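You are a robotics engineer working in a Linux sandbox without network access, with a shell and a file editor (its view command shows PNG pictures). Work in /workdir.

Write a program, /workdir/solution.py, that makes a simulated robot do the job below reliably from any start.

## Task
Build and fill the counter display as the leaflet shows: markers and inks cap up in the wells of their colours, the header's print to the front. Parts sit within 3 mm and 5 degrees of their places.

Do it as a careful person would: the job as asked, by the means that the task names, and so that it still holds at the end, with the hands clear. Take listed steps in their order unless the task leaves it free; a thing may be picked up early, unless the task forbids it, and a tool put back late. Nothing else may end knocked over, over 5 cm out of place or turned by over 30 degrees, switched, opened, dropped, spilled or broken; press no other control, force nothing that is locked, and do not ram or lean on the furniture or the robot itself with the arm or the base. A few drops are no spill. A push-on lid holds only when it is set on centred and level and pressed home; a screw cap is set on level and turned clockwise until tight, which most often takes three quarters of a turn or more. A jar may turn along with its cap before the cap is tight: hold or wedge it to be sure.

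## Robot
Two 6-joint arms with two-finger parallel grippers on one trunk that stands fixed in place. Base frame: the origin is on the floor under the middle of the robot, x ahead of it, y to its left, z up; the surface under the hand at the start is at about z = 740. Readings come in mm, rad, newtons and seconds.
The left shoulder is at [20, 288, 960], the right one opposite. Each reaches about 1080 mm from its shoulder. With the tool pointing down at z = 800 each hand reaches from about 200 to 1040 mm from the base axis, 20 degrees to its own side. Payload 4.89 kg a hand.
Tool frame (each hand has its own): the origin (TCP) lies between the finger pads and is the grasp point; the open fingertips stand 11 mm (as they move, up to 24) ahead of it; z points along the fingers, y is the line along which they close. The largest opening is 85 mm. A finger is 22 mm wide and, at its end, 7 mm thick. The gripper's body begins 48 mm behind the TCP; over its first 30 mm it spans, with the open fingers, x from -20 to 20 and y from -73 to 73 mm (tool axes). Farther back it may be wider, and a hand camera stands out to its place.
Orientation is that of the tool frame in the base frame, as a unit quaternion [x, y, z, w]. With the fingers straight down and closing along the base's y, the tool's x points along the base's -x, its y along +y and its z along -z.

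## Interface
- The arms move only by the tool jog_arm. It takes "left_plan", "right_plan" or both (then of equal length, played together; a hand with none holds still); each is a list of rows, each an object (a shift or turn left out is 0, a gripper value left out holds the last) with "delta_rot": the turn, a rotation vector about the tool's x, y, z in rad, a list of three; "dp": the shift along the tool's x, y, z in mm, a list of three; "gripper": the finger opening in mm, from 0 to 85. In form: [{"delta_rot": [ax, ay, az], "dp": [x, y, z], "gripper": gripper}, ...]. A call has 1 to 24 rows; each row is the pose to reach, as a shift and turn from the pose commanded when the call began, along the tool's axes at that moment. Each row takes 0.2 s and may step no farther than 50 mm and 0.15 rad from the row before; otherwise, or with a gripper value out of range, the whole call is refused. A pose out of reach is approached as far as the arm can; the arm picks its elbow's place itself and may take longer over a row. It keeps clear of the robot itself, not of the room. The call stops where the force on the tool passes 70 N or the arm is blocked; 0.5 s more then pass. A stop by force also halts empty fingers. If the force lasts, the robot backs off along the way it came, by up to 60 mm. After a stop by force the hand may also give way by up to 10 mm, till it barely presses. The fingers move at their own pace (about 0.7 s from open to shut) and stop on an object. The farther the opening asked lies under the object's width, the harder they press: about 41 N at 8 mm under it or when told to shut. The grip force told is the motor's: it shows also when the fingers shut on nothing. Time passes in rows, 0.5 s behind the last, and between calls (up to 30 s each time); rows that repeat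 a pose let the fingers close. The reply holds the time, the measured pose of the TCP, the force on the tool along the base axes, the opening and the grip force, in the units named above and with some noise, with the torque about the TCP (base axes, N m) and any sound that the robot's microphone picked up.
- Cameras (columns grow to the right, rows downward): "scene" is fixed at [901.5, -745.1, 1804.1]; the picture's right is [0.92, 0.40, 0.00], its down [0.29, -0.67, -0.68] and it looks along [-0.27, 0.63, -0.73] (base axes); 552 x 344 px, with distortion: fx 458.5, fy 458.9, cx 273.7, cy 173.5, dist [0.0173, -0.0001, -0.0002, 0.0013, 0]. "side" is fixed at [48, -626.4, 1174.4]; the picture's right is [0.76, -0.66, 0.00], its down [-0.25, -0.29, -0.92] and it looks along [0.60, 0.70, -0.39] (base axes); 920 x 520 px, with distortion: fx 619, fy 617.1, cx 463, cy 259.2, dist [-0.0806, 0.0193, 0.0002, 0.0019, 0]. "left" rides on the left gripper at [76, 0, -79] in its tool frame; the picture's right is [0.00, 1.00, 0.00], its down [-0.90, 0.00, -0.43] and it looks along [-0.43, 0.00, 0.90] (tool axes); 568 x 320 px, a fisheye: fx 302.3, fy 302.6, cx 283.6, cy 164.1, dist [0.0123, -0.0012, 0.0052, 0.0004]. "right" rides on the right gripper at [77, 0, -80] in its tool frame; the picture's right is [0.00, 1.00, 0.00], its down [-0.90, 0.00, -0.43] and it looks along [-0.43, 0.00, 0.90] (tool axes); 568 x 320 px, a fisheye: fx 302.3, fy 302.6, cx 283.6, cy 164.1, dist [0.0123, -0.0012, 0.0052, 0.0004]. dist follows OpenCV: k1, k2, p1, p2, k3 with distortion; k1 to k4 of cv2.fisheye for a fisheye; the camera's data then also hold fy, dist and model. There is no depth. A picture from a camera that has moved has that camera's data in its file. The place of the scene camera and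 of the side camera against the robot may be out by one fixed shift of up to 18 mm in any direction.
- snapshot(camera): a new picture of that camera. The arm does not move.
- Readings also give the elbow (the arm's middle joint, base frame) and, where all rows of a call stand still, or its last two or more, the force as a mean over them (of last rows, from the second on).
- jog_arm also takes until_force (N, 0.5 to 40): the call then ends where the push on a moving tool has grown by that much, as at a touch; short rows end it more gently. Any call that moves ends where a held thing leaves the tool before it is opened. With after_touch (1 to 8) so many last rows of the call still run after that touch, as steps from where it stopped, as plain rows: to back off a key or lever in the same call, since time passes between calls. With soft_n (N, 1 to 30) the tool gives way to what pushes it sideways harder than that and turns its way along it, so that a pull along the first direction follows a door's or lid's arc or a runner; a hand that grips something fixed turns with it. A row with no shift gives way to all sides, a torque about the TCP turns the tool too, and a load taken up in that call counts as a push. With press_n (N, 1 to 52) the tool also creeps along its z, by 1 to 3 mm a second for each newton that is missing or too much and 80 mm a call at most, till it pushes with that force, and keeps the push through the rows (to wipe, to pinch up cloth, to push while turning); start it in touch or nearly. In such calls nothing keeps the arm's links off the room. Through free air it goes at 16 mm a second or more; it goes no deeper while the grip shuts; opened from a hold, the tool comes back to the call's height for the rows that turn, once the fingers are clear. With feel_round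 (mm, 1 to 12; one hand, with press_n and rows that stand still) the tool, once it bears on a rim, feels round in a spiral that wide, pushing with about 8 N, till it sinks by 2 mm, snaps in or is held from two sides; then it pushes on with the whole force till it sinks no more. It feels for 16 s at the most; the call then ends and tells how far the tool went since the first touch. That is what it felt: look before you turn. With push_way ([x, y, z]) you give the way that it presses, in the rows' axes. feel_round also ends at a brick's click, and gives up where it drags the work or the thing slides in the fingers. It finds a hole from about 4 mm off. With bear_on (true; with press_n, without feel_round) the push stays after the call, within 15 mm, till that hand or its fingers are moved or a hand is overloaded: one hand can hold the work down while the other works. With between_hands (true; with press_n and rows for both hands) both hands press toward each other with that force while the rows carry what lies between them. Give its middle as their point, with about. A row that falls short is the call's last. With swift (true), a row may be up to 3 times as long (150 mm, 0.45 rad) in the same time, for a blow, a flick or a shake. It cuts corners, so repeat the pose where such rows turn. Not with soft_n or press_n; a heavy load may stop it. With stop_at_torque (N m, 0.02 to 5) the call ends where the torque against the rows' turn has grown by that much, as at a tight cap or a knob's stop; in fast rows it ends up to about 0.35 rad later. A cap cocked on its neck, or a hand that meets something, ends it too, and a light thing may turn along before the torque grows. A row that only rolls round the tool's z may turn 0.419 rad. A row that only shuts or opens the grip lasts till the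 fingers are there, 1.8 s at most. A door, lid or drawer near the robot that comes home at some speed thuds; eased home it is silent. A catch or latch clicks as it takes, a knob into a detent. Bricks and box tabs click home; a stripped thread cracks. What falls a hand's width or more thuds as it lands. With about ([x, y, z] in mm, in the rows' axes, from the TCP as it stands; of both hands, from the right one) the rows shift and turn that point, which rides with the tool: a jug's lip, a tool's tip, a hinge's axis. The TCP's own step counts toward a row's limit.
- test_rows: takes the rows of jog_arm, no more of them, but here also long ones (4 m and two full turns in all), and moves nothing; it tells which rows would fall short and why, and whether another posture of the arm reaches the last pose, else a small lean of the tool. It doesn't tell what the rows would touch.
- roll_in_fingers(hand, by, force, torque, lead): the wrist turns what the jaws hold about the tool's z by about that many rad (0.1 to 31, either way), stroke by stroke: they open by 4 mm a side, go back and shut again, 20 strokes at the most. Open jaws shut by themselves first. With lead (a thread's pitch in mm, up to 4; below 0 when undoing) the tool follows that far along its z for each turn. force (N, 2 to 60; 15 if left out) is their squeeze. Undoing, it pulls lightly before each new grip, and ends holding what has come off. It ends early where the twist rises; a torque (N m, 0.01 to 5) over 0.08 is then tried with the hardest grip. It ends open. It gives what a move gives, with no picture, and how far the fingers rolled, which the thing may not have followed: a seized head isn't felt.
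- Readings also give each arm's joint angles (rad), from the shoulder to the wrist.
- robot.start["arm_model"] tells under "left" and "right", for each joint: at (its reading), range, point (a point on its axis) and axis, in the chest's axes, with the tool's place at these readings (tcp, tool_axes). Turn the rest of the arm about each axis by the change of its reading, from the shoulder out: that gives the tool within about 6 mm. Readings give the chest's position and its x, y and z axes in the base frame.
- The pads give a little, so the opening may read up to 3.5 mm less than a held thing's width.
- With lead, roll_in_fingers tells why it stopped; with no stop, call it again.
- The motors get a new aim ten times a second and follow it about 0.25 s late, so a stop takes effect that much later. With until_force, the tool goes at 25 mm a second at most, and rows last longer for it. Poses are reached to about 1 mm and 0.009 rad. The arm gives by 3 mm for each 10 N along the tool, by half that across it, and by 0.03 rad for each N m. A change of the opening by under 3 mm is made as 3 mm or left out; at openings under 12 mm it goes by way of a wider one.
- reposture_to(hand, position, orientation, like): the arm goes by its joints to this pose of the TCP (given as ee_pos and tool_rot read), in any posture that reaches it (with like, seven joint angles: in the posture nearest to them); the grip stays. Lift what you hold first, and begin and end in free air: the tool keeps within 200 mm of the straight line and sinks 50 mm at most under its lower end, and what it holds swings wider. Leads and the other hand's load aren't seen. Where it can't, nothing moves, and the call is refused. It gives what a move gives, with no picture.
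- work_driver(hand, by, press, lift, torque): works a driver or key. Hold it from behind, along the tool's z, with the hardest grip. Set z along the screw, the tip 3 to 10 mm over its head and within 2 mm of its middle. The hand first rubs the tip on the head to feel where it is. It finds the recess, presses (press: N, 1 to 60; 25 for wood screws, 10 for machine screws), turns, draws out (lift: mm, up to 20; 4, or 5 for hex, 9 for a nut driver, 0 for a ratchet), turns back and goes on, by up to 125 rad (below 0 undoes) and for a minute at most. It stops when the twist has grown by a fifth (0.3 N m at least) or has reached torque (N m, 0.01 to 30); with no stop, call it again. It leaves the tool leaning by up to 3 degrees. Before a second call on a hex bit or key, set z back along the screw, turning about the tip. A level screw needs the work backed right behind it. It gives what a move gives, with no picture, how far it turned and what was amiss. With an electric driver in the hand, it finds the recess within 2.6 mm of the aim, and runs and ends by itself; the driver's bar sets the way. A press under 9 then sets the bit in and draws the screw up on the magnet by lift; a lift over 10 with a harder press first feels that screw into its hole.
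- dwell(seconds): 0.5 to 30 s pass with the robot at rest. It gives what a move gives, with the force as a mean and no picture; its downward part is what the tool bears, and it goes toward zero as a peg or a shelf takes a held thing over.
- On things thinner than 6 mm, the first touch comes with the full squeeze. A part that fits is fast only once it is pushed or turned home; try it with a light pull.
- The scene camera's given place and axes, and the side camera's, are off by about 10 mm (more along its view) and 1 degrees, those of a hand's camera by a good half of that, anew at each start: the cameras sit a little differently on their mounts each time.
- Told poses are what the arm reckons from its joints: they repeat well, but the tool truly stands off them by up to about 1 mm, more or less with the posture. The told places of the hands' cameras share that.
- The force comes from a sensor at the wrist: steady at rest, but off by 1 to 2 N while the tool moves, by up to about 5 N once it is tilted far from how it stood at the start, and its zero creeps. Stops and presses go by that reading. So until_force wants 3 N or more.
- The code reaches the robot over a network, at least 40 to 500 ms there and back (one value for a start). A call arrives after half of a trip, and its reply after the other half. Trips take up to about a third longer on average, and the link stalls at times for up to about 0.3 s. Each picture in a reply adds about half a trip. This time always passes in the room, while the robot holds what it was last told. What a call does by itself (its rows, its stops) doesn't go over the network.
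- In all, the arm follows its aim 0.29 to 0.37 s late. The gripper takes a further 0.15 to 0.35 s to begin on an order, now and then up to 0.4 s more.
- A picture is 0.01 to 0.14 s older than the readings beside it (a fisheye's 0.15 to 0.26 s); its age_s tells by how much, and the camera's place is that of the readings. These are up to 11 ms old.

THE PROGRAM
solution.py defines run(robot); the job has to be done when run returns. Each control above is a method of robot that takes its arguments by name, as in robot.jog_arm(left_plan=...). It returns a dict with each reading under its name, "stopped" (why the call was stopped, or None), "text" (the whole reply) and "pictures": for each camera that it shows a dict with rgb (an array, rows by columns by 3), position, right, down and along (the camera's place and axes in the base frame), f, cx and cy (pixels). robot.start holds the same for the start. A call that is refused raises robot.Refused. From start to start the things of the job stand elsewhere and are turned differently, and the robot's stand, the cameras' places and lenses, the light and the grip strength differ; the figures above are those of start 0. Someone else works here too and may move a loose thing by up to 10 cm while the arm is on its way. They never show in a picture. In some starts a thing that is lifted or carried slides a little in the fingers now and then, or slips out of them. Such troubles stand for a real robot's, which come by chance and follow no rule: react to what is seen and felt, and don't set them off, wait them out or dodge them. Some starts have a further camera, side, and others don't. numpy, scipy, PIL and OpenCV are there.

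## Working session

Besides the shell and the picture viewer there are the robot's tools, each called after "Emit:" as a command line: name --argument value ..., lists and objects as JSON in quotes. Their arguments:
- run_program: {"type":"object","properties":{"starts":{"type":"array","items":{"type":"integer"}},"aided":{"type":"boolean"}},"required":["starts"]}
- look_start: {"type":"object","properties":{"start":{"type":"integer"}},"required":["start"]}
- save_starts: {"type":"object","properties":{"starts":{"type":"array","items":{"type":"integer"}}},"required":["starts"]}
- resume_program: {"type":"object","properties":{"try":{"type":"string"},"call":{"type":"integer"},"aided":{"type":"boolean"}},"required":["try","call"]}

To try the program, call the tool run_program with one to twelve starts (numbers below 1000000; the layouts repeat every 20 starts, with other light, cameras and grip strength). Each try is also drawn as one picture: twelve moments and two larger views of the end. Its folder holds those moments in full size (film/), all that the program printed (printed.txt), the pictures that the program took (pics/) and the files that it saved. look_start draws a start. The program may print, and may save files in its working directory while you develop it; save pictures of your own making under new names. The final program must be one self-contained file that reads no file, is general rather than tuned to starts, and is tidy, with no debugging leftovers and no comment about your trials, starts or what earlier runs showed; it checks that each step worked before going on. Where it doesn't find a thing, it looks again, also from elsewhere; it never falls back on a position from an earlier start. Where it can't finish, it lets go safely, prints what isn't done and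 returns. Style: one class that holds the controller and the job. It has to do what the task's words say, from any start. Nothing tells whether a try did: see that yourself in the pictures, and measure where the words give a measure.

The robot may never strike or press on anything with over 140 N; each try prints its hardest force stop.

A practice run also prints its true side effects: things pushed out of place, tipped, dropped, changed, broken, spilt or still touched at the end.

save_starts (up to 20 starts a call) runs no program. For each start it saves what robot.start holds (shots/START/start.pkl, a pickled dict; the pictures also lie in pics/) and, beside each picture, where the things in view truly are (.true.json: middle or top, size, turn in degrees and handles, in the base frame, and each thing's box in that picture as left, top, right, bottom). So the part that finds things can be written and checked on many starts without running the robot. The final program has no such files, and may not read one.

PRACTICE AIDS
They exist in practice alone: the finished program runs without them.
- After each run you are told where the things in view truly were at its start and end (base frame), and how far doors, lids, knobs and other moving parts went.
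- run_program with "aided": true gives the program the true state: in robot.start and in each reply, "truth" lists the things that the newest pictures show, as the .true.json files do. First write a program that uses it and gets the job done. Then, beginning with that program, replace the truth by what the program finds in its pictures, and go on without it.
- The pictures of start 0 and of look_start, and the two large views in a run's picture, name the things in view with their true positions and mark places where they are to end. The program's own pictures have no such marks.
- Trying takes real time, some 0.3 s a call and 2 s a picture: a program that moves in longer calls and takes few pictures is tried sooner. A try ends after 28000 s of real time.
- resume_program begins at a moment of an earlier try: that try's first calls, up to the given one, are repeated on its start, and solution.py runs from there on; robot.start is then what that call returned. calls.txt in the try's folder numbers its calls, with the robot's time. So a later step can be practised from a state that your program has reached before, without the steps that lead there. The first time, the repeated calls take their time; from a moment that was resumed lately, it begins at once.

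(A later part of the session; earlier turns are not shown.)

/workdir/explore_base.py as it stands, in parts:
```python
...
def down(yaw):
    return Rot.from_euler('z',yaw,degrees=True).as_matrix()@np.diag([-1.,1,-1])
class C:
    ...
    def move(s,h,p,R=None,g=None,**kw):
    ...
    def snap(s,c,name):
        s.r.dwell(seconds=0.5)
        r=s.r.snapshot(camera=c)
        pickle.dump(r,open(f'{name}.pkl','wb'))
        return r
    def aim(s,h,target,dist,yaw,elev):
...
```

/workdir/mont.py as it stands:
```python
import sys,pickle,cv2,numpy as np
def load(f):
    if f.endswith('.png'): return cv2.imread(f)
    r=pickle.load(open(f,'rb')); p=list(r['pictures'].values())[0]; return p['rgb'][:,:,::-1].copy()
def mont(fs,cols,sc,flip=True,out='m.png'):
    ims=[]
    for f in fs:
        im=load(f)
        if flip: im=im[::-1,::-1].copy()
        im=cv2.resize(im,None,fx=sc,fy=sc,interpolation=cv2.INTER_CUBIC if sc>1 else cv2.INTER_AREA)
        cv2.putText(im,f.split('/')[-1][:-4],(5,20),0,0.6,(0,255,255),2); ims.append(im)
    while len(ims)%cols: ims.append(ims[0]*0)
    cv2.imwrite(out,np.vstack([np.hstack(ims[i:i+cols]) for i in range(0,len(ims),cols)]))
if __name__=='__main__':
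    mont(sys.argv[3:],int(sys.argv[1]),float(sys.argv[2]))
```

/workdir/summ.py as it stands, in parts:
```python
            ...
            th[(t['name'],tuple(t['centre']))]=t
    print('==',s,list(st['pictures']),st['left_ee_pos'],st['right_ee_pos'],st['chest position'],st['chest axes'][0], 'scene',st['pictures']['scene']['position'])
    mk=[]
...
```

View /workdir/m.png

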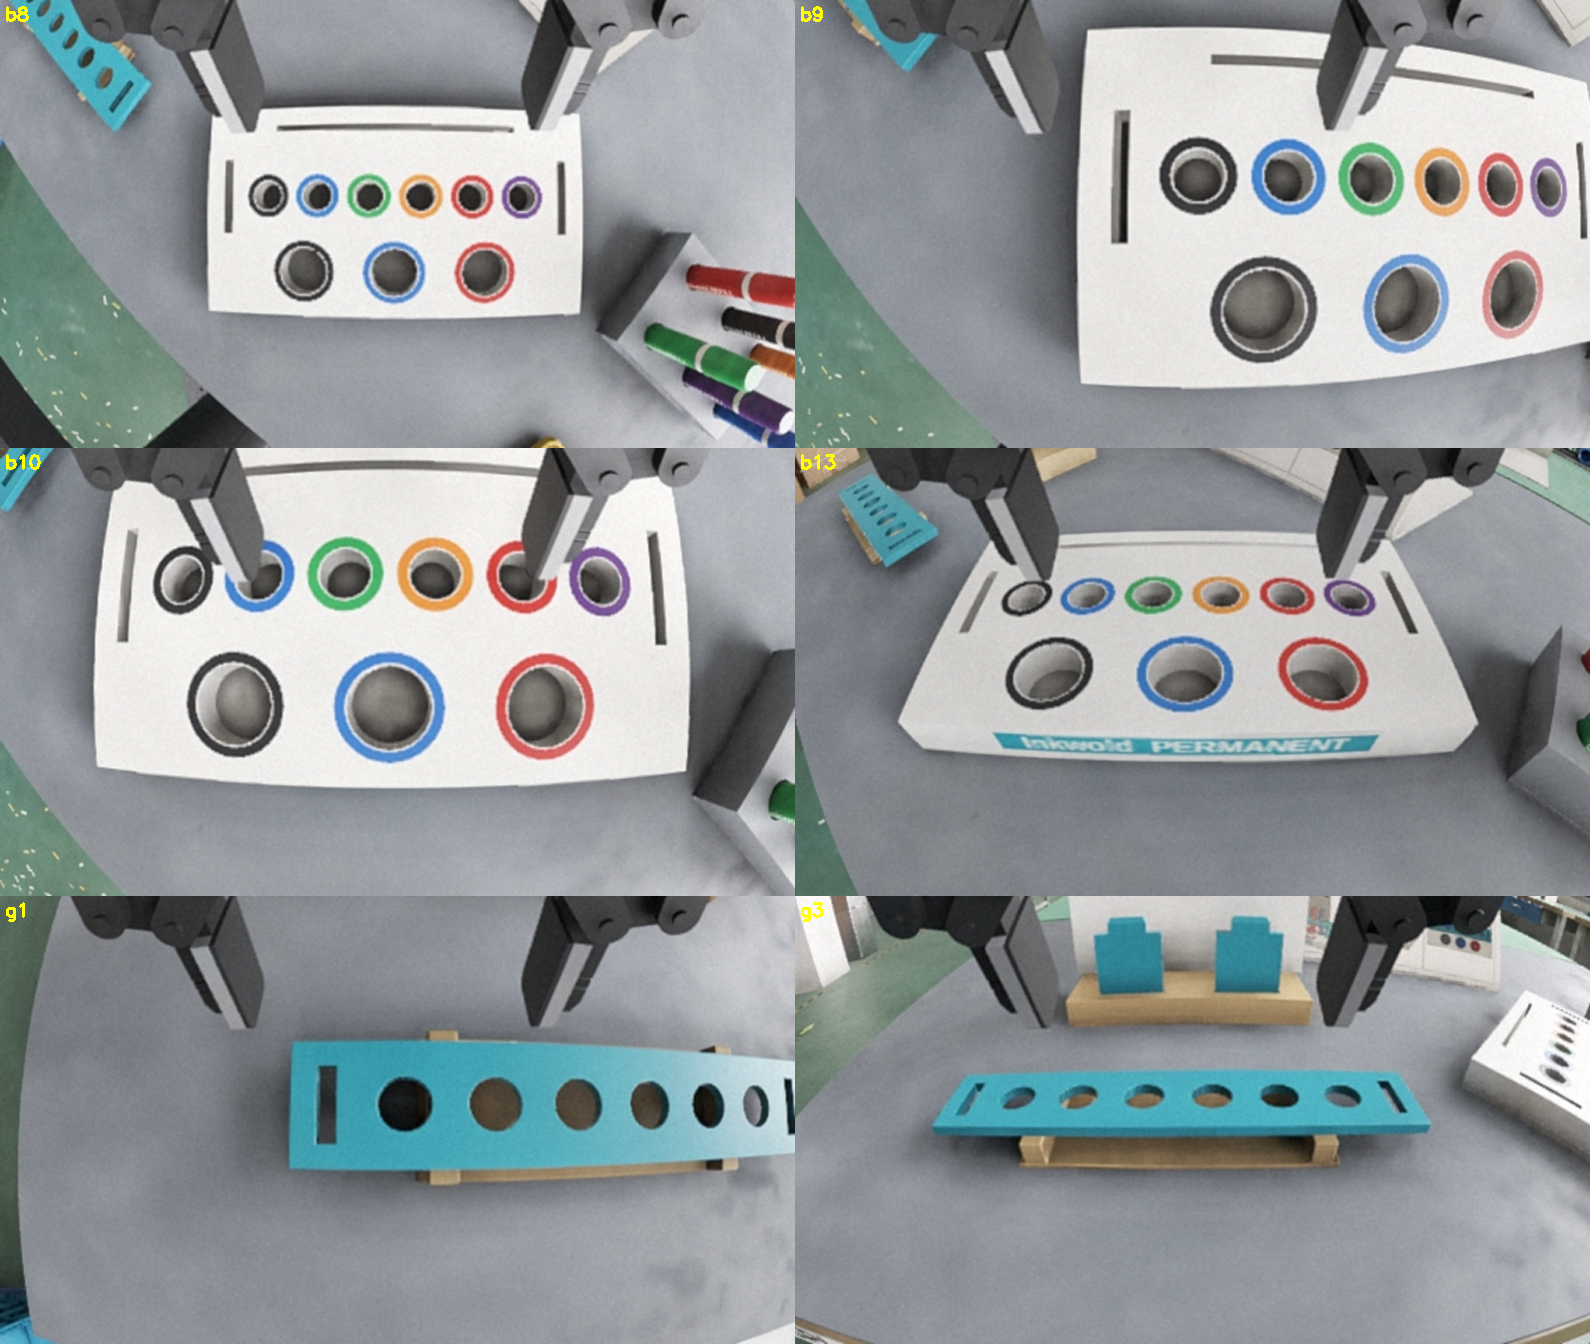

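View /workdir/m2.png

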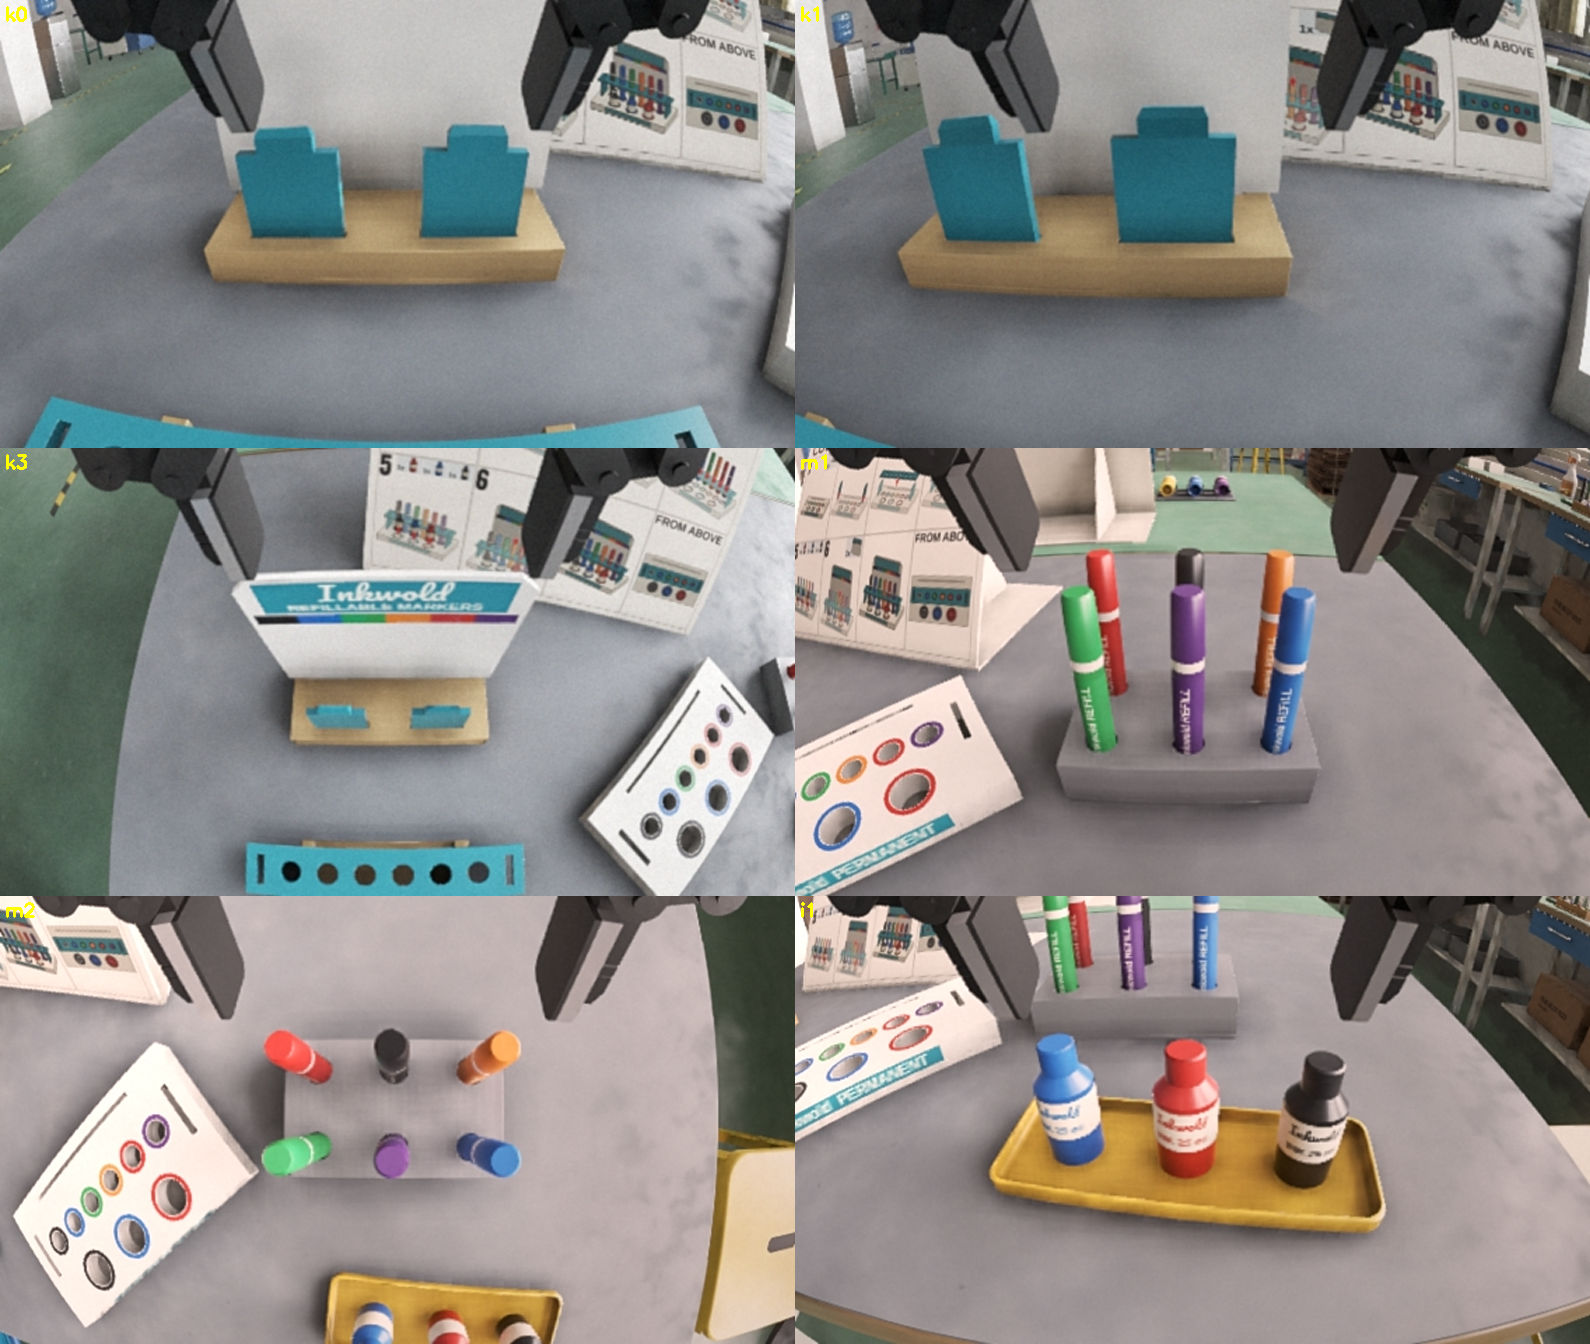

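```bash
cd /workdir; cat > vis.py <<'E'
import numpy as np, cv2, pickle
from scipy.spatial.transform import Rotation as Rot
from scipy.optimize import least_squares
from scipy.ndimage import map_coordinates
def rz(a):
    c,s=np.cos(a),np.sin(a); return np.array([[c,-s,0],[s,c,0],[0,0,1.]])
class V:
    def __init__(s,f,cam=None):
        r=pickle.load(open(f,'rb')) if isinstance(f,str) else f
        cam=cam or list(r['pictures'])[0]
        p=r['pictures'][cam]; s.p=p; s.r=r; s.cam=cam
        s.rgb=p['rgb']; s.im=p['rgb'].astype(np.float32)
        s.C=np.array(p['position']); 
        M=np.array([p['right'],p['down'],p['along']]).T; u,_,vt=np.linalg.svd(M); s.R=u@vt
    def pose(s,he):
        return s.C+s.R@he[:3], s.R@Rot.from_rotvec(he[3:6]).as_matrix()
    def proj(s,P,he=np.zeros(6)):
        C,R=s.pose(he); q=(np.asarray(P)-C)@R; p=s.p
        r=np.hypot(q[...,0],q[...,1])+1e-9; t=np.arctan2(r,q[...,2]); k=p['dist']; t2=t*t
        d=t*(1+t2*(k[0]+t2*(k[1]+t2*(k[2]+t2*k[3]))))/r
        f=1+(he[6] if len(he)>6 else 0)
        o=he[7:9] if len(he)>7 else (0,0)
        return np.stack([p['f']*f*q[...,0]*d+p['cx']+o[0],p['fy']*f*q[...,1]*d+p['cy']+o[1]],-1)
    def ortho(s,o,u,v,w,h,res,he=np.zeros(6)):
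        a,b=np.meshgrid((np.arange(int(w/res))+.5)*res-w/2,h/2-(np.arange(int(h/res))+.5)*res)
        P=np.array(o)+a[...,None]*np.array(u)+b[...,None]*np.array(v)
        q=s.proj(P,he).astype(np.float32)
        return cv2.remap(s.rgb,q[...,0],q[...,1],cv2.INTER_CUBIC)
    def edges(s,P,N,he,k=4):
        a=s.proj(P,he); 
        T=s.proj(P+N[1],he)-a; T/=np.linalg.norm(T,axis=1)[:,None]
        n=np.stack([T[:,1],-T[:,0]],1); b=s.proj(P+N[0],he)-a
        n*=np.sign((n*b).sum(1))[:,None]
        t=np.arange(-k,k+.01,.25)
        q=(a[:,None]+t[None,:,None]*n[:,None]).astype(np.float32)
        pr=np.stack([map_coordinates(s.im[...,c],[q[...,1],q[...,0]],order=3,prefilter=True,mode='nearest') for c in range(3)],-1)
        return a,n,t,pr
def grid(im,res,step=10):
    im=im.copy(); h,w=im.shape[:2]
    for i in range(-30,31):
        x=int(round(w/2+i*step/res)); y=int(round(h/2+i*step/res))
        if 0<=x<w: im[:,x]=im[:,x]*0.6+np.array([255,0,255] if i else [255,255,0])*.4
        if 0<=y<h: im[y]=im[y]*0.6+np.array([255,0,255] if i else [255,255,0])*.4
    return im
E
python3 - <<'E'
from vis import *
R=rz(np.radians(-49))
v=V('runs/003_start0/b8.pkl')
print({k:x for k,x in v.r.items() if k not in('text','pictures')})
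im=v.ortho([553,16,764],R[:,0],R[:,1],300,170,.25)
cv2.imwrite('m.png',grid(im,.25)[:,:,::-1])
E
```

```text
{'stopped': None, 'taken': '', 'truth': [{'name': 'white display base', 'centre': [553.0, 16.0, 752.0], 'size': [260.0, 140.0, 24.0], 'yaw': -49.0, 'tilt': 0, 'foot_top_z': [740.0, 764.0]}, {'name': 'teal side cheek', 'centre': [620.0, 395.0, 783.0], 'size': [50.0, 6.0, 78.0], 'yaw': -90.0, 'tilt': 0, 'foot_top_z': [744.0, 822.0]}, {'name': 'teal side cheek', 'centre': [620.0, 305.0, 783.0], 'size': [50.0, 6.0, 78.0], 'yaw': -90.0, 'tilt': 0, 'foot_top_z': [744.0, 822.0]}, {'name': 'printed header board', 'centre': [668.0, 350.0, 844.0], 'size': [200.0, 4.0, 200.0], 'yaw': -90.0, 'tilt': 1, 'foot_top_z': [744.0, 944.0]}, {'name': 'teal marker bridge', 'centre': [480.0, 355.0, 759.0], 'size': [256.0, 48.0, 6.0], 'yaw': -90.0, 'tilt': 0, 'foot_top_z': [756.0, 762.0]}, {'name': 'black refill marker', 'centre': [663.0, -240.0, 811.0], 'size': [19.0, 19.0, 135.0], 'yaw': -90.0, 'tilt': 0, 'foot_top_z': [744.0, 879.0]}, {'name': 'blue refill marker', 'centre': [608.0, -295.0, 811.0], 'size': [19.0, 19.0, 135.0], 'yaw': -90.0, 'tilt': 0, 'foot_top_z': [744.0, 879.0]}, {'name': 'green refill marker', 'centre': [608.0, -185.0, 811.0], 'size': [19.0, 19.0, 135.0], 'yaw': -90.0, 'tilt': 0, 'foot_top_z': [744.0, 879.0]}, {'name': 'orange refill marker', 'centre': [663.0, -295.0, 811.0], 'size': [19.0, 19.0, 135.0], 'yaw': -90.0, 'tilt': 0, 'foot_top_z': [744.0, 879.0]}, {'name': 'red refill marker', 'centre': [663.0, -185.0, 811.0], 'size': [19.0, 19.0, 135.0], 'yaw': -90.0, 'tilt': 0, 'foot_top_z': [744.0, 879.0]}, {'name': 'purple refill marker', 'centre': [608.0, -240.0, 811.0], 'size': [19.0, 19.0, 135.0], 'yaw': -90.0, 'tilt': 0, 'foot_top_z': [744.0, 879.0]}, {'name':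 'black ink refill', 'centre': [445.0, -343.0, 777.0], 'size': [30.0, 30.0, 67.0], 'yaw': -97.0, 'tilt': 0, 'foot_top_z': [744.0, 811.0]}, {'name': 'blue ink refill', 'centre': [460.0, -224.0, 777.0], 'size': [30.0, 30.0, 67.0], 'yaw': -97.0, 'tilt': 0, 'foot_top_z': [744.0, 811.0]}, {'name': 'red ink refill', 'centre': [452.0, -284.0, 777.0], 'size': [30.0, 30.0, 67.0], 'yaw': -97.0, 'tilt': 0, 'foot_top_z': [744.0, 811.0]}, {'name': 'leaflet', 'centre': [863.0, 157.0, 873.0], 'size': [420.0, 193.0, 265.0], 'yaw': -101.0, 'tilt': 0, 'foot_top_z': [740.0, 1005.0]}, {'name': 'ink bottle tray', 'centre': [452.0, -284.0, 746.0], 'size': [200.0, 75.0, 12.0], 'yaw': -97.0, 'tilt': 0, 'foot_top_z': [740.0, 752.0]}]}
```

View /workdir/m.png

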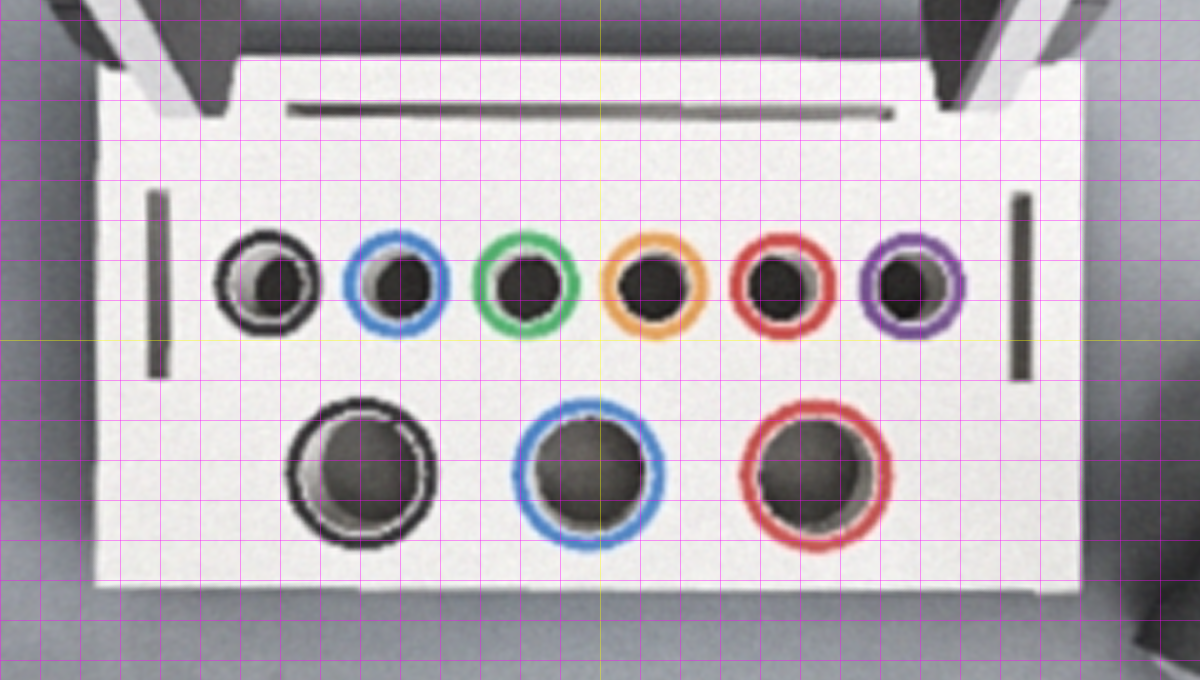

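```bash
cd /workdir; cat > cal.py <<'E'
from vis import *
import sys
wells=[(x,10,14.2) for x in np.arange(-85,86,34)]+[(x,-40,20.) for x in(-60,0,60)]
def model(rs=(14.2,20.)):
    P=[];N=[];T=[];I=[]
    for i,(x,y,r) in enumerate(wells):
        r=rs[i>5]
        for a in np.arange(0,2*np.pi,2*np.pi/40):
            n=np.array([np.cos(a),np.sin(a),0]);P.append([x,y,0]+n*r);N.append(n);T.append([-n[1],n[0],0]);I.append(i)
    for s in(-1,1):
        for x in np.arange(-125,126,4): P.append([x,70*s,0]);N.append([0,-s,0]);T.append([1,0,0]);I.append(9)
        for y in np.arange(-66,67,4): P.append([130*s,y,0]);N.append([-s,0,0]);T.append([0,1,0]);I.append(9)
    return np.array(P),np.array(N),np.array(T),np.array(I)
def fit(vs,x,free,ks):
    P,N,T,I=model()
    def W(x,i=None):
        R=rz(x[3]); return (P+N*np.where(I<6,x[13],np.where(I<9,x[14],x[15]))[:,None])@R.T+x[:3],R
    for k in ks:
        obs=[]
        Pw,R=W(x)
        for v in vs:
            a,n,t,pr=v.edges(Pw,(N@R.T,T@R.T),x[4:13],k)
            g=np.gradient(pr.min(-1),axis=1)*4
            j=g.argmax(1); j=np.clip(j,1,len(t)-2); ii=np.arange(len(j))
            d=t[j]+.25*.5*(g[ii,j-1]-g[ii,j+1])/(g[ii,j-1]-2*g[ii,j]+g[ii,j+1]-1e-6)
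            ok=(g[ii,j]>12)&(a[:,0]>5)&(a[:,0]<562)&(a[:,1]>5)&(a[:,1]<314)&(abs(d)<k-.3)
            ok&=~((a[:,1]>215)&(abs(abs(a[:,0]-284)-150)<80))
            obs.append((a+n*d[:,None],n,ok))
        def res(y,full=False):
            xx=x.copy();xx[free]=y;Pw,_=W(xx)
            r=[((v.proj(Pw,xx[4:13])-q)*n).sum(1)[ok] for v,(q,n,ok) in zip(vs,obs)]
            return r if full else np.concatenate(r)
        s=least_squares(res,x[free],loss='cauchy',f_scale=max(.3,k/6),x_scale='jac'); x=x.copy();x[free]=s.x
    r=res(s.x,True)
    print('x',x[:3].round(2),np.degrees(x[3]).round(2),'he',x[4:7].round(2),np.degrees(x[7:10]).round(2),x[10:].round(4),'med',[round(float(np.median(abs(a))),2) for a in r])
    return x
def centres(v):
    pass
if __name__=='__main__':
  for pre,n,he in(('b',14,[0,0,-12]),('rb',8,[0,0,0])):
    vs=[V(f'runs/003_start0/{pre}{i}.pkl') for i in range(n)]
    best=None
    x=np.zeros(16);x[:4]=553,16,764,np.radians(-49);x[4:7]=he
    if pre=='b': x=fit([vs[8]],x,[4,5,6,9],[6,4,3])
    x=fit(vs,x,list(range(4,10)),[10,8,6,4,3,3])
    x=fit(vs,x,list(range(10)),[3,3,2])
    x=fit(vs,x,list(range(10))+[13,14,15],[2,2])
    np.save(f'he_{pre}.npy',x)
    x=fit(vs,x,list(range(16)),[2,2,2])
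    np.save(f'he2_{pre}.npy',x)
E
time python3 cal.py
```

```text
x [553.  16. 764.] -49.0 he [ -2.66  -4.35 -14.3 ] [ 0.    0.   -0.27] [0. 0. 0. 0. 0. 0.] med [0.17]
x [553.  16. 764.] -49.0 he [ -3.45  -5.46 -14.49] [-0.32  0.25 -0.07] [0. 0. 0. 0. 0. 0.] med [0.42, 0.96, 1.06, 1.29, 1.12, 0.53, 0.54, 0.82, 0.51, 0.91, 0.32, 0.67, 0.35, 0.26]
x [552.22  17.11 763.64] -49.49 he [ -1.46  -4.78 -14.1 ] [-0.12  0.03  0.25] [0. 0. 0. 0. 0. 0.] med [0.18, 0.18, 0.18, 0.17, 0.2, 0.19, 0.19, 0.23, 0.16, 0.31, 0.25, 0.24, 0.25, 0.24]
x [552.21  17.11 763.74] -49.49 he [ -1.46  -4.85 -14.51] [-0.14  0.03  0.24] [ 0.      0.      0.      0.0223  0.1937 -0.2397] med [0.19, 0.19, 0.16, 0.16, 0.16, 0.18, 0.17, 0.2, 0.18, 0.23, 0.19, 0.23, 0.21, 0.23]
x [552.23  17.1  763.76] -49.48 he [ -1.61  -4.86 -14.86] [-0.13 -0.54  0.24] [ 1.5000e-03 -3.1916e+00 -5.0800e-02  2.1600e-02  1.9230e-01 -2.1410e-01] med [0.18, 0.19, 0.16, 0.16, 0.15, 0.18, 0.18, 0.18, 0.18, 0.2, 0.19, 0.22, 0.21, 0.23]
x [553.  16. 764.] -49.0 he [-3.68 -2.66  3.9 ] [ 0.14  0.41 -0.95] [0. 0. 0. 0. 0. 0.] med [0.32, 0.22, 0.3, 0.35, 0.34, 0.24, 0.27, 0.46]
x [552.81  16.37 736.03] -43.61 he [-12.7  -11.19  30.47] [ 0.19  2.39 -5.98] [0. 0. 0. 0. 0. 0.] med [0.19, 0.19, 0.16, 0.19, 0.19, 0.16, 0.21, 0.18]
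x [552.8   16.37 738.38] -43.35 he [-13.   -10.16  27.75] [ 0.22  2.45 -6.23] [ 0.      0.      0.     -0.028   0.16   -0.2755] med [0.16, 0.2, 0.15, 0.16, 0.15, 0.15, 0.2, 0.14]
x [552.8   16.38 739.64] -43.27 he [-13.13  -9.78  26.96] [ 0.47  2.47 -6.31] [-1.3000e-03  1.2500e-02 -1.3478e+00 -2.8400e-02  1.5980e-01 -2.8110e-01] med [0.16, 0.2, 0.15, 0.15, 0.15, 0.15, 0.2, 0.14]
real	0m6.612s
user	0m10.039s
sys	0m0.144s
```

```bash
cd /workdir; python3 - <<'E'
from vis import *
x=np.load('he_b.npy');he=x[4:10];R=rz(x[3]);o=x[:3]
def prof(vs,P0,d,L,w,wd):
    t=np.arange(-L,L,.05); acc=[]
    for v in vs:
        P=P0+t[:,None,None]*d+np.linspace(-w,w,21)[None,:,None]*wd
        q=v.proj(P,he).astype(np.float32)
        acc.append(cv2.remap(v.im,q[...,0],q[...,1],cv2.INTER_CUBIC).mean(1))
    return t,np.mean(acc,0)
def edges(t,p,n=2):
    g=np.linalg.norm(np.gradient(cv2.GaussianBlur(p,(1,0),0,sigmaY=5) if False else p,axis=0),axis=1)
    from scipy.ndimage import gaussian_filter1d
    from scipy.signal import find_peaks
    g=gaussian_filter1d(g,3)
    pk,pr=find_peaks(g,height=g.max()*.25,distance=10)
    return [(round(t[i],2),round(float(g[i]*20))) for i in pk]
L=lambda n:V(f'runs/003_start0/{n}.pkl')
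u,v=R[:,0],R[:,1]
print('slotL x',edges(*prof([L('b9')],o-114*u+10*v,u,8,15,v)))
print('slotL y',edges(*prof([L('b9')],o-114*u+10*v,v,32,2,u)))
print('slotR x',edges(*prof([L('b11')],o+114*u+10*v,u,8,15,v)))
print('slotR y',edges(*prof([L('b11')],o+114*u+10*v,v,32,2,u)))
print('hs y',edges(*prof([L('b12')],o+56*v,v,8,20,u)))
print('hs x',edges(*prof([L('b12')],o+56*v,u,90,1,v)))
print('hs x',edges(*prof([L('b8')],o+56*v,u,90,1,v)))
for n,c in(('b9',-85),('b10',-17),('b10',17),('b11',85)):
  print('well x',edges(*prof([L(n)],o+c*u+10*v,u,16,1,v)))
  print('well y',edges(*prof([L(n)],o+c*u+10*v,v,16,1,u)))
print('ink x',edges(*prof([L('b10')],o-40*v,u,24,1,v)))
print('ink y',edges(*prof([L('b10')],o-40*v,v,24,1,u)))
G=np.array([479.3,356,762.]);X,Y,Z=np.eye(3)
print('br x',edges(*prof([L('g1')],G+Y*100,X,30,1,Y)))
print('br slot x',edges(*prof([L('g1')],G+Y*114,X,30,1,Y)))
print('br hole x',edges(*prof([L('g1')],G+Y*85,X,30,1,Y)))
print('br y',edges(*prof([L('g1')],G+Y*85,Y,50,1,X)))
print('br y',edges(*prof([L('g2')],G-Y*85,Y,50,1,X)))
a=L('k1').ortho([616.3,306,790],-Y,Z,80,90,.15,he)
b=L('k2').ortho([665.3,351,850],-Y,Z,240,225,.375,he)
cv2.imwrite('m.png',np.hstack([grid(a,.15),grid(b,.375)])[:,:,::-1])
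E
```

```text
slotL x [(np.float64(-3.3), 168), (np.float64(-0.0), 160), (np.float64(2.75), 313)]
slotL y [(np.float64(-24.95), 241), (np.float64(25.1), 187)]
slotR x [(np.float64(-2.8), 271), (np.float64(0.65), 129), (np.float64(2.9), 178)]
slotR y [(np.float64(-25.05), 221), (np.float64(20.75), 62), (np.float64(25.3), 162)]
hs y [(np.float64(-2.25), 292), (np.float64(1.9), 248)]
hs x [(np.float64(-80.35), 97), (np.float64(-77.15), 91), (np.float64(80.25), 222)]
hs x [(np.float64(-80.7), 113), (np.float64(-80.05), 106), (np.float64(-78.8), 36), (np.float64(-77.75), 30), (np.float64(77.0), 37), (np.float64(77.9), 36), (np.float64(79.9), 115), (np.float64(80.8), 101), (np.float64(81.7), 38)]
well x [(np.float64(-14.45), 323), (np.float64(-10.75), 220), (np.float64(-9.25), 222), (np.float64(8.3), 104), (np.float64(8.85), 125), (np.float64(9.35), 143), (np.float64(10.55), 294), (np.float64(14.0), 237)]
well y [(np.float64(-14.4), 301), (np.float64(-10.35), 279), (np.float64(-9.45), 333), (np.float64(6.35), 196), (np.float64(10.7), 297), (np.float64(14.1), 246)]
well x [(np.float64(-14.4), 154), (np.float64(-10.55), 187), (np.float64(-9.15), 98), (np.float64(-5.3), 134), (np.float64(9.6), 289), (np.float64(10.5), 188), (np.float64(14.45), 219)]
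well y [(np.float64(-14.15), 180), (np.float64(-10.65), 158), (np.float64(-9.45), 217), (np.float64(4.1), 147), (np.float64(9.7), 141), (np.float64(10.55), 200), (np.float64(14.65), 166)]
well x [(np.float64(-14.45), 125), (np.float64(-10.55), 155), (np.float64(-9.1), 222), (np.float64(6.15), 82), (np.float64(9.6), 186), (np.float64(10.7), 130), (np.float64(14.15), 123)]
well y [(np.float64(-14.25), 131), (np.float64(-10.4), 132), (np.float64(-9.55), 341), (np.float64(4.4), 138), (np.float64(9.3), 119), (np.float64(10.75), 108), (np.float64(14.25), 125)]
well x [(np.float64(-14.45), 245), (np.float64(-10.4), 228), (np.float64(-9.55), 153), (np.float64(-7.55), 215), (np.float64(9.15), 257), (np.float64(10.55), 227), (np.float64(14.4), 217)]
well y [(np.float64(-14.2), 245), (np.float64(-10.75), 178), (np.float64(-9.35), 310), (np.float64(6.55), 193), (np.float64(9.35), 120), (np.float64(10.7), 170), (np.float64(14.2), 240)]
ink x [(np.float64(-20.2), 163), (np.float64(-16.6), 185), (np.float64(-15.25), 100), (np.float64(-13.7), 109), (np.float64(14.4), 126), (np.float64(15.75), 210), (np.float64(16.55), 195), (np.float64(20.45), 182)]
ink y [(np.float64(-20.35), 189), (np.float64(-16.45), 147), (np.float64(-15.5), 217), (np.float64(-12.9), 133), (np.float64(15.4), 203), (np.float64(16.7), 183), (np.float64(20.6), 143)]
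br x [(np.float64(-24.05), 91), (np.float64(23.65), 55)]
br slot x [(np.float64(-24.15), 78), (np.float64(-14.85), 126), (np.float64(14.2), 141), (np.float64(23.85), 57)]
br hole x [(np.float64(-24.0), 111), (np.float64(-10.0), 205), (np.float64(8.65), 70), (np.float64(9.9), 143), (np.float64(23.55), 69)]
br y [(np.float64(-43.85), 115), (np.float64(-23.45), 226), (np.float64(-22.55), 96), (np.float64(-9.45), 180), (np.float64(-8.15), 59), (np.float64(10.05), 230), (np.float64(11.3), 80), (np.float64(25.5), 154), (np.float64(31.7), 90), (np.float64(32.9), 132), (np.float64(42.85), 112)]
br y [(np.float64(-43.35), 63), (np.float64(-42.75), 45), (np.float64(-33.0), 88), (np.float64(-25.5), 131), (np.float64(-24.55), 85), (np.float64(-10.15), 155), (np.float64(3.35), 110), (np.float64(4.2), 78), (np.float64(7.2), 117), (np.float64(9.35), 71), (np.float64(23.5), 141), (np.float64(41.95), 139), (np.float64(43.85), 65)]
```

View /workdir/m.png

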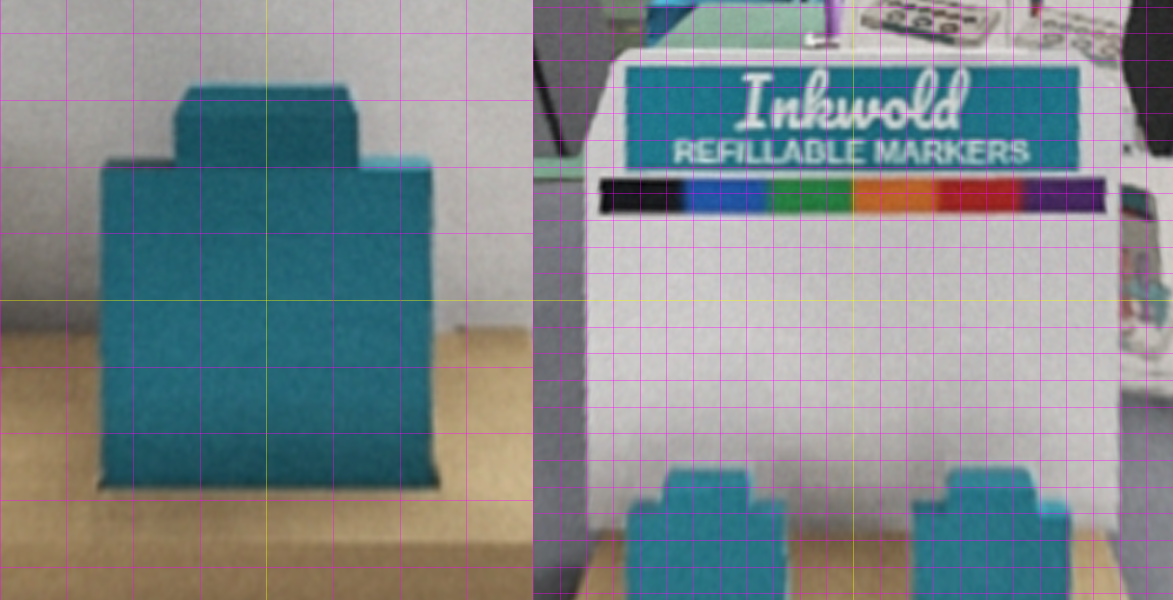

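```bash
cd /workdir; cp explore_base.py solution.py; cat >> solution.py <<'E'
def pitch(R,a): return R@Rot.from_rotvec([0,np.radians(a),0]).as_matrix()
def run(robot):
    c=C(robot)
    c.move('right',[450,-300,1000])
    R=pitch(down(0),-10)
    print(R.round(2))
    c.move('left',[619.3,306,1000],R,g=64)
    c.move('left',[619.3,306,900],R)
    for i in range(3): print('rest',robot.dwell(seconds=0.5)['left_ee_pos'])
    for d in [.2,.4,.6,.8,1,.8,.6,.4,.2,0]:
        r=c.move('left',[619.3+d,306+d,900],R); print(d,r['left_ee_pos'],r['left_tool_rot'],r['left_contact_force'])
    c.snap('left','k0')
    r=c.move('left',[619.3,306,800],R); print(r['left_ee_pos'],r['left_contact_force'])
    c.snap('left','k1')
    c.move('left',[619.3,306,800],R,g=42);r=robot.dwell(seconds=1);print(r['text'])
    r=c.move('left',[619.3,306,850],R); print(r['left_ee_pos'],r['left_contact_force'])
    c.move('left',[500,100,900],R)
    c.snap('left','k2')
    c.aim('right',[500,100,860],190,90,30);c.snap('right','k3')
    c.move('left',[500,100,900],pitch(down(90),-10));c.snap('right','k4')
    c.move('left',[500,100,900],R)
    c.move('left',[619.3,306,850],R);c.move('left',[619.3,306,801],R);c.move('left',[619.3,306,801],R,g=64);robot.dwell(seconds=1)
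    c.move('left',[619.3,306,1000],R)
    c.move('right',[450,-200,1000],down(0))
    R=down(90)
    c.move('left',[667.3,351,1000],R,g=25);c.snap('left','h0')
    c.move('left',[667.3,351,930],R);c.move('left',[667.3,351,930],R,g=0);r=robot.dwell(seconds=1);print(r['text'][:300])
    c.move('left',[667.3,351,1040],R);c.snap('left','h1')
    c.move('left',[500,200,1060],R)
    c.aim('right',[500,100,900],190,90,30);c.snap('right','h2')
    c.move('left',[500,100,1080],down(0));c.snap('right','h3')
    c.aim('right',[500,100,950],300,90,30);c.snap('right','h4')
    c.move('right',[450,-200,1000],down(0))
    c.move('left',[667.3,351,1040],R);c.move('left',[667.3,351,932],R,until_force=10);c.move('left',[667.3,351,932],R,g=25);robot.dwell(seconds=1)
    c.move('left',[667.3,351,1040],R)
    c.move('left',[450,300,1040],down(0),g=85)
    R=down(0)
    c.move('right',[607.7,-185,1000],R,g=35);c.snap('right','m0')
    c.move('right',[607.7,-185,862],R);c.move('right',[607.7,-185,862],R,g=10);r=robot.dwell(seconds=1);print(r['right_opening'],r['right_finger_force'])
    c.move('right',[607.7,-185,980],R);c.move('right',[500,-50,980],R);c.snap('right','m1')
    c.aim('left',[500,-50,890],170,-90,25);c.snap('left','m2')
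    c.move('left',[450,300,1040],down(0))
    c.move('right',[607.7,-185,980],R);c.move('right',[607.7,-185,863],R);c.move('right',[607.7,-185,863],R,g=35);robot.dwell(seconds=1)
    c.move('right',[607.7,-185,980],R)
    c.move('right',[460,-224,900],R);c.snap('right','i0')
    c.move('right',[460,-224,806],R);c.move('right',[460,-224,806],R,g=10);r=robot.dwell(seconds=1);print(r['right_opening'],r['right_finger_force'])
    c.move('right',[460,-224,950],R);c.move('right',[500,-50,950],R);c.snap('right','i1')
    c.aim('left',[500,-50,910],170,-90,25);c.snap('left','i2')
E
```

```text
(no output)
```

Emit:
run_program --starts '[0]'

```text
start 0: the program ran to its end; ended at 154 s after 98 calls; force stops 1, the hardest at 76 N; side effects: none; picture: runs/004_start0/film.png
truly, at the start (base frame, mm): white display base middle [553.0, 16.0, 752.0], turned -49.0 degrees; teal side cheek middle [620.0, 395.0, 783.0], turned -90.0 degrees; teal side cheek middle [620.0, 305.0, 783.0], turned -90.0 degrees; printed header board middle [668.0, 350.0, 844.0], turned -90.0 degrees; teal marker bridge middle [480.0, 355.0, 759.0], turned -90.0 degrees; black refill marker middle [663.0, -240.0, 811.0], turned -90.0 degrees; blue refill marker middle [608.0, -295.0, 811.0], turned -90.0 degrees; green refill marker middle [608.0, -185.0, 811.0], turned -90.0 degrees; orange refill marker middle [663.0, -295.0, 811.0], turned -90.0 degrees; red refill marker middle [663.0, -185.0, 811.0], turned -90.0 degrees; purple refill marker middle [608.0, -240.0, 811.0], turned -90.0 degrees; black ink refill middle [445.0, -343.0, 777.0], turned -97.0 degrees; blue ink refill middle [460.0, -224.0, 777.0], turned -97.0 degrees; red ink refill middle [452.0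, -284.0, 777.0], turned -97.0 degrees; leaflet middle [863.0, 157.0, 873.0], turned -101.0 degrees; ink bottle tray middle [452.0, -284.0, 746.0], turned -97.0 degrees
truly, at the end (base frame, mm): white display base middle [553.0, 16.0, 752.0], turned -49.0 degrees; teal side cheek middle [620.0, 396.0, 783.0], turned -90.0 degrees; teal side cheek middle [559.0, 324.0, 743.0], turned -107.0 degrees; printed header board middle [637.0, 232.0, 760.0], turned -81.0 degrees; teal marker bridge middle [480.0, 355.0, 759.0], turned -90.0 degrees; black refill marker middle [663.0, -240.0, 812.0], turned -90.0 degrees; blue refill marker middle [608.0, -295.0, 811.0], turned -90.0 degrees; green refill marker middle [608.0, -185.0, 811.0], turned -90.0 degrees; orange refill marker middle [663.0, -295.0, 811.0], turned -90.0 degrees; red refill marker middle [663.0, -185.0, 811.0], turned -90.0 degrees; purple refill marker middle [608.0, -240.0, 811.0], turned -90.0 degrees; black ink refill middle [445.0, -343.0, 777.0], turned -97.0 degrees; blue ink refill middle [460.0, -224.0, 777.0], turned -97.0 degrees; red ink refill middle [452.0, -284.0, 777.0], turned -97.0 degrees; ink bottle tray middle [452.0, -284.0, 746.0], turned -97.0 degrees; leaflet middle [863.0, 157.0, 873.0], turned -101.0 degrees
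d pose is now the measured one
left [500. 100. 900.] [465.9, 112.6, 899.6] None
left [619.3 306.  850. ] [623.1, 291.7, 851.5] None
left [619.3 306.  801. ] [626.6, 289.9, 815.4] None
left [619.3 306.  801. ] [627.0, 290.1, 815.3] None
left [ 619.3  306.  1000. ] [616.6, 295.4, 1001.5] None
right [ 450. -200. 1000.] [486.7, -216.3, 995.7] None
left [ 667.3  351.  1000. ] [672.5, 330.5, 1003.1] None
left [667.3 351.  930. ] [675.3, 328.8, 932.9] None
left [667.3 351.  930. ] [672.9, 329.2, 932.3] None
time_s: 69.1
left_ee_pos: [672.8, 329.2, 932.3]
left_tool_rot: [-0.649, 0.761, -0.01, -0.003]
left_contact_force: [-6.1, -0.3, 1.9]
left_mean force: [-6.23, -0.51, 1.89]
left_moment: [0.1, 1.18, 0.84]
left_opening: 8.0
left_finger_force: 40.5
left_joint angles: [-0.079, 0.375, 0.0, 1.679, 2.058, 1.5
left [ 667.3  351.  1040. ] [670.8, 331.4, 1042.9] None
left [ 500.  200. 1060.] [477.1, 214.9, 1057.7] None
right [500.   42.8 973. ] [519.4, 30.1, 975.2] None
left [ 500.  100. 1080.] [457.9, 117.0, 1079.2] None
right [ 500.   -52.4 1078. ] [529.2, -68.6, 1076.7] None
right [ 450. -200. 1000.] [487.0, -216.6, 995.7] None
left [ 667.3  351.  1040. ] [671.1, 331.5, 1042.9] None
left [667.3 351.  932. ] [674.1, 328.4, 950.1] stopped in row 3 (left hand): the force on the tool changed by as much as was asked; the commanded pose now lies on the row's line, as far along as the tool got
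left [667.3 351.  932. ] [675.1, 328.9, 950.2] None
left [ 667.3  351.  1040. ] [670.0, 331.5, 1058.1] None
left [ 450.  300. 1040.] [446.8, 322.4, 1048.5] None
right [ 607.7 -185.  1000. ] [643.1, -191.4, 991.1] None
right [ 607.7 -185.   862. ] [639.0, -187.2, 853.5] None
right [ 607.7 -185.   862. ] [639.0, -187.2, 853.5] None
9.9 0.0
right [ 607.7 -185.   980. ] [643.0, -190.8, 971.0] None
right [500. -50. 980.] [526.9, -63.0, 978.6] None
left [500.   -4.8 949.3] [442.8, 11.0, 965.4] None
left [ 450.  300. 1040.] [447.0, 322.1, 1048.4] None
right [ 607.7 -185.   980. ] [642.5, -191.3, 971.3] None
right [ 607.7 -185.   863. ] [638.9, -187.2, 854.7] None
right [ 607.7 -185.   863. ] [639.0, -187.2, 854.5] None
right [ 607.7 -185.   980. ] [643.0, -190.8, 971.3] None
right [ 460. -224.  900.] [495.7, -237.5, 894.8] None
right [ 460. -224.  806.] [491.7, -233.7, 800.6] None
right [ 460. -224.  806.] [491.7, -233.8, 800.6] None
9.9 0.1
right [ 460. -224.  950.] [496.8, -238.4, 945.3] None
right [500. -50. 950.] [525.6, -62.1, 949.4] None
left [500.   -4.8 969.3] [442.2, 11.3, 985.6] None
```

```bash
cd /workdir; head -60 runs/004_start0/printed.txt | grep -v -E "^(right_|chest)" | cut -c1-330; cd runs/004_start0; python3 ../../mont.py 3 1 k0.pkl k1.pkl k2.pkl k3.pkl k4.pkl h0.pkl h1.pkl h2.pkl h3.pkl; mv m.png ../../m.png
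```

```text
[[-0.98  0.    0.17]
 [ 0.    1.    0.  ]
 [-0.17  0.   -0.98]]
rest [619.6, 306.0, 899.9]
rest [619.6, 306.0, 899.9]
rest [619.6, 306.0, 899.9]
0.2 [619.6, 306.0, 899.9] [0.001, 0.996, -0.002, 0.087] [0.2, 0.3, 1.1]
0.4 [619.6, 306.0, 899.9] [0.001, 0.996, -0.002, 0.087] [0.2, 0.3, 1.1]
0.6 [620.7, 306.5, 900.0] [0.001, 0.996, -0.002, 0.087] [0.2, -0.1, 0.8]
0.8 [620.7, 306.4, 900.0] [0.001, 0.996, -0.002, 0.087] [0.0, -0.1, 1.3]
1 [620.7, 306.4, 900.0] [0.001, 0.996, -0.002, 0.087] [0.1, 0.2, 1.0]
0.8 [620.7, 306.4, 900.0] [0.001, 0.996, -0.002, 0.087] [0.2, -0.1, 0.9]
0.6 [620.7, 306.4, 900.0] [0.001, 0.996, -0.002, 0.087] [0.2, 0.0, 0.9]
0.4 [620.7, 306.4, 900.0] [0.001, 0.996, -0.002, 0.087] [0.0, 0.0, 0.9]
0.2 [619.6, 306.0, 900.2] [0.001, 0.996, -0.002, 0.087] [0.3, 0.0, 0.5]
0 [619.7, 306.1, 900.1] [0.001, 0.996, -0.002, 0.087] [0.2, 0.0, 0.6]
[620.0, 305.7, 800.0] [0.0, -0.2, 0.8]
time_s: 28.8
left_ee_pos: [620.0, 305.7, 800.2]
left_tool_rot: [0.001, 0.996, -0.002, 0.087]
left_contact_force: [-0.2, -0.5, 0.8]
left_mean force: [-0.19, -0.35, 0.8]
left_moment: [0.08, -0.01, 0.01]
left_opening: 49.9
left_finger_force: 31.9
left_joint angles: [-0.04, 0.457, 0.0, 2.066, 2.698, 1.56, -0.04]
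left_elbow: [248.0, 420.9, 1341.0]
[619.7, 306.0, 850.0] [-0.4, 0.5, -0.3]
left [500. 100. 900.] [467.0, 111.8, 901.3] stopped in row 13 (left hand): the force on the tool passed its limit at 76 N (the readings are from after the stop) (hand on the other arm); the commanded pose is now the measured one
left [500. 100. 900.] [465.9, 112.6, 899.6] None
left [619.3 306.  850. ] [623.1, 291.7, 851.5] None
left [619.3 306.  801. ] [626.6, 289.9, 815.4] None
left [619.3 306.  801. ] [627.0, 290.1, 815.3] None
left [ 619.3  306.  1000. ] [616.6, 295.4, 1001.5] None
right [ 450. -200. 1000.] [486.7, -216.3, 995.7] None
left [ 667.3  351.  1000. ] [672.5, 330.5, 1003.1] None
left [667.3 351.  930. ] [675.3, 328.8, 932.9] None
left [667.3 351.  930. ] [672.9, 329.2, 932.3] None
time_s: 69.1
left_ee_pos: [672.8, 329.2, 932.3]
left_tool_rot: [-0.649, 0.761, -0.01, -0.003]
left_contact_force: [-6.1, -0.3, 1.9]
left_mean force: [-6.23, -0.51, 1.89]
left_moment: [0.1, 1.18, 0.84]
left_opening: 8.0
left_finger_force: 40.5
left_joint angles: [-0.079, 0.375, 0.0, 1.679, 2.058, 1.5
left [ 667.3  351.  1040. ] [670.8, 331.4, 1042.9] None
left [ 500.  200. 1060.] [477.1, 214.9, 1057.7] None
```

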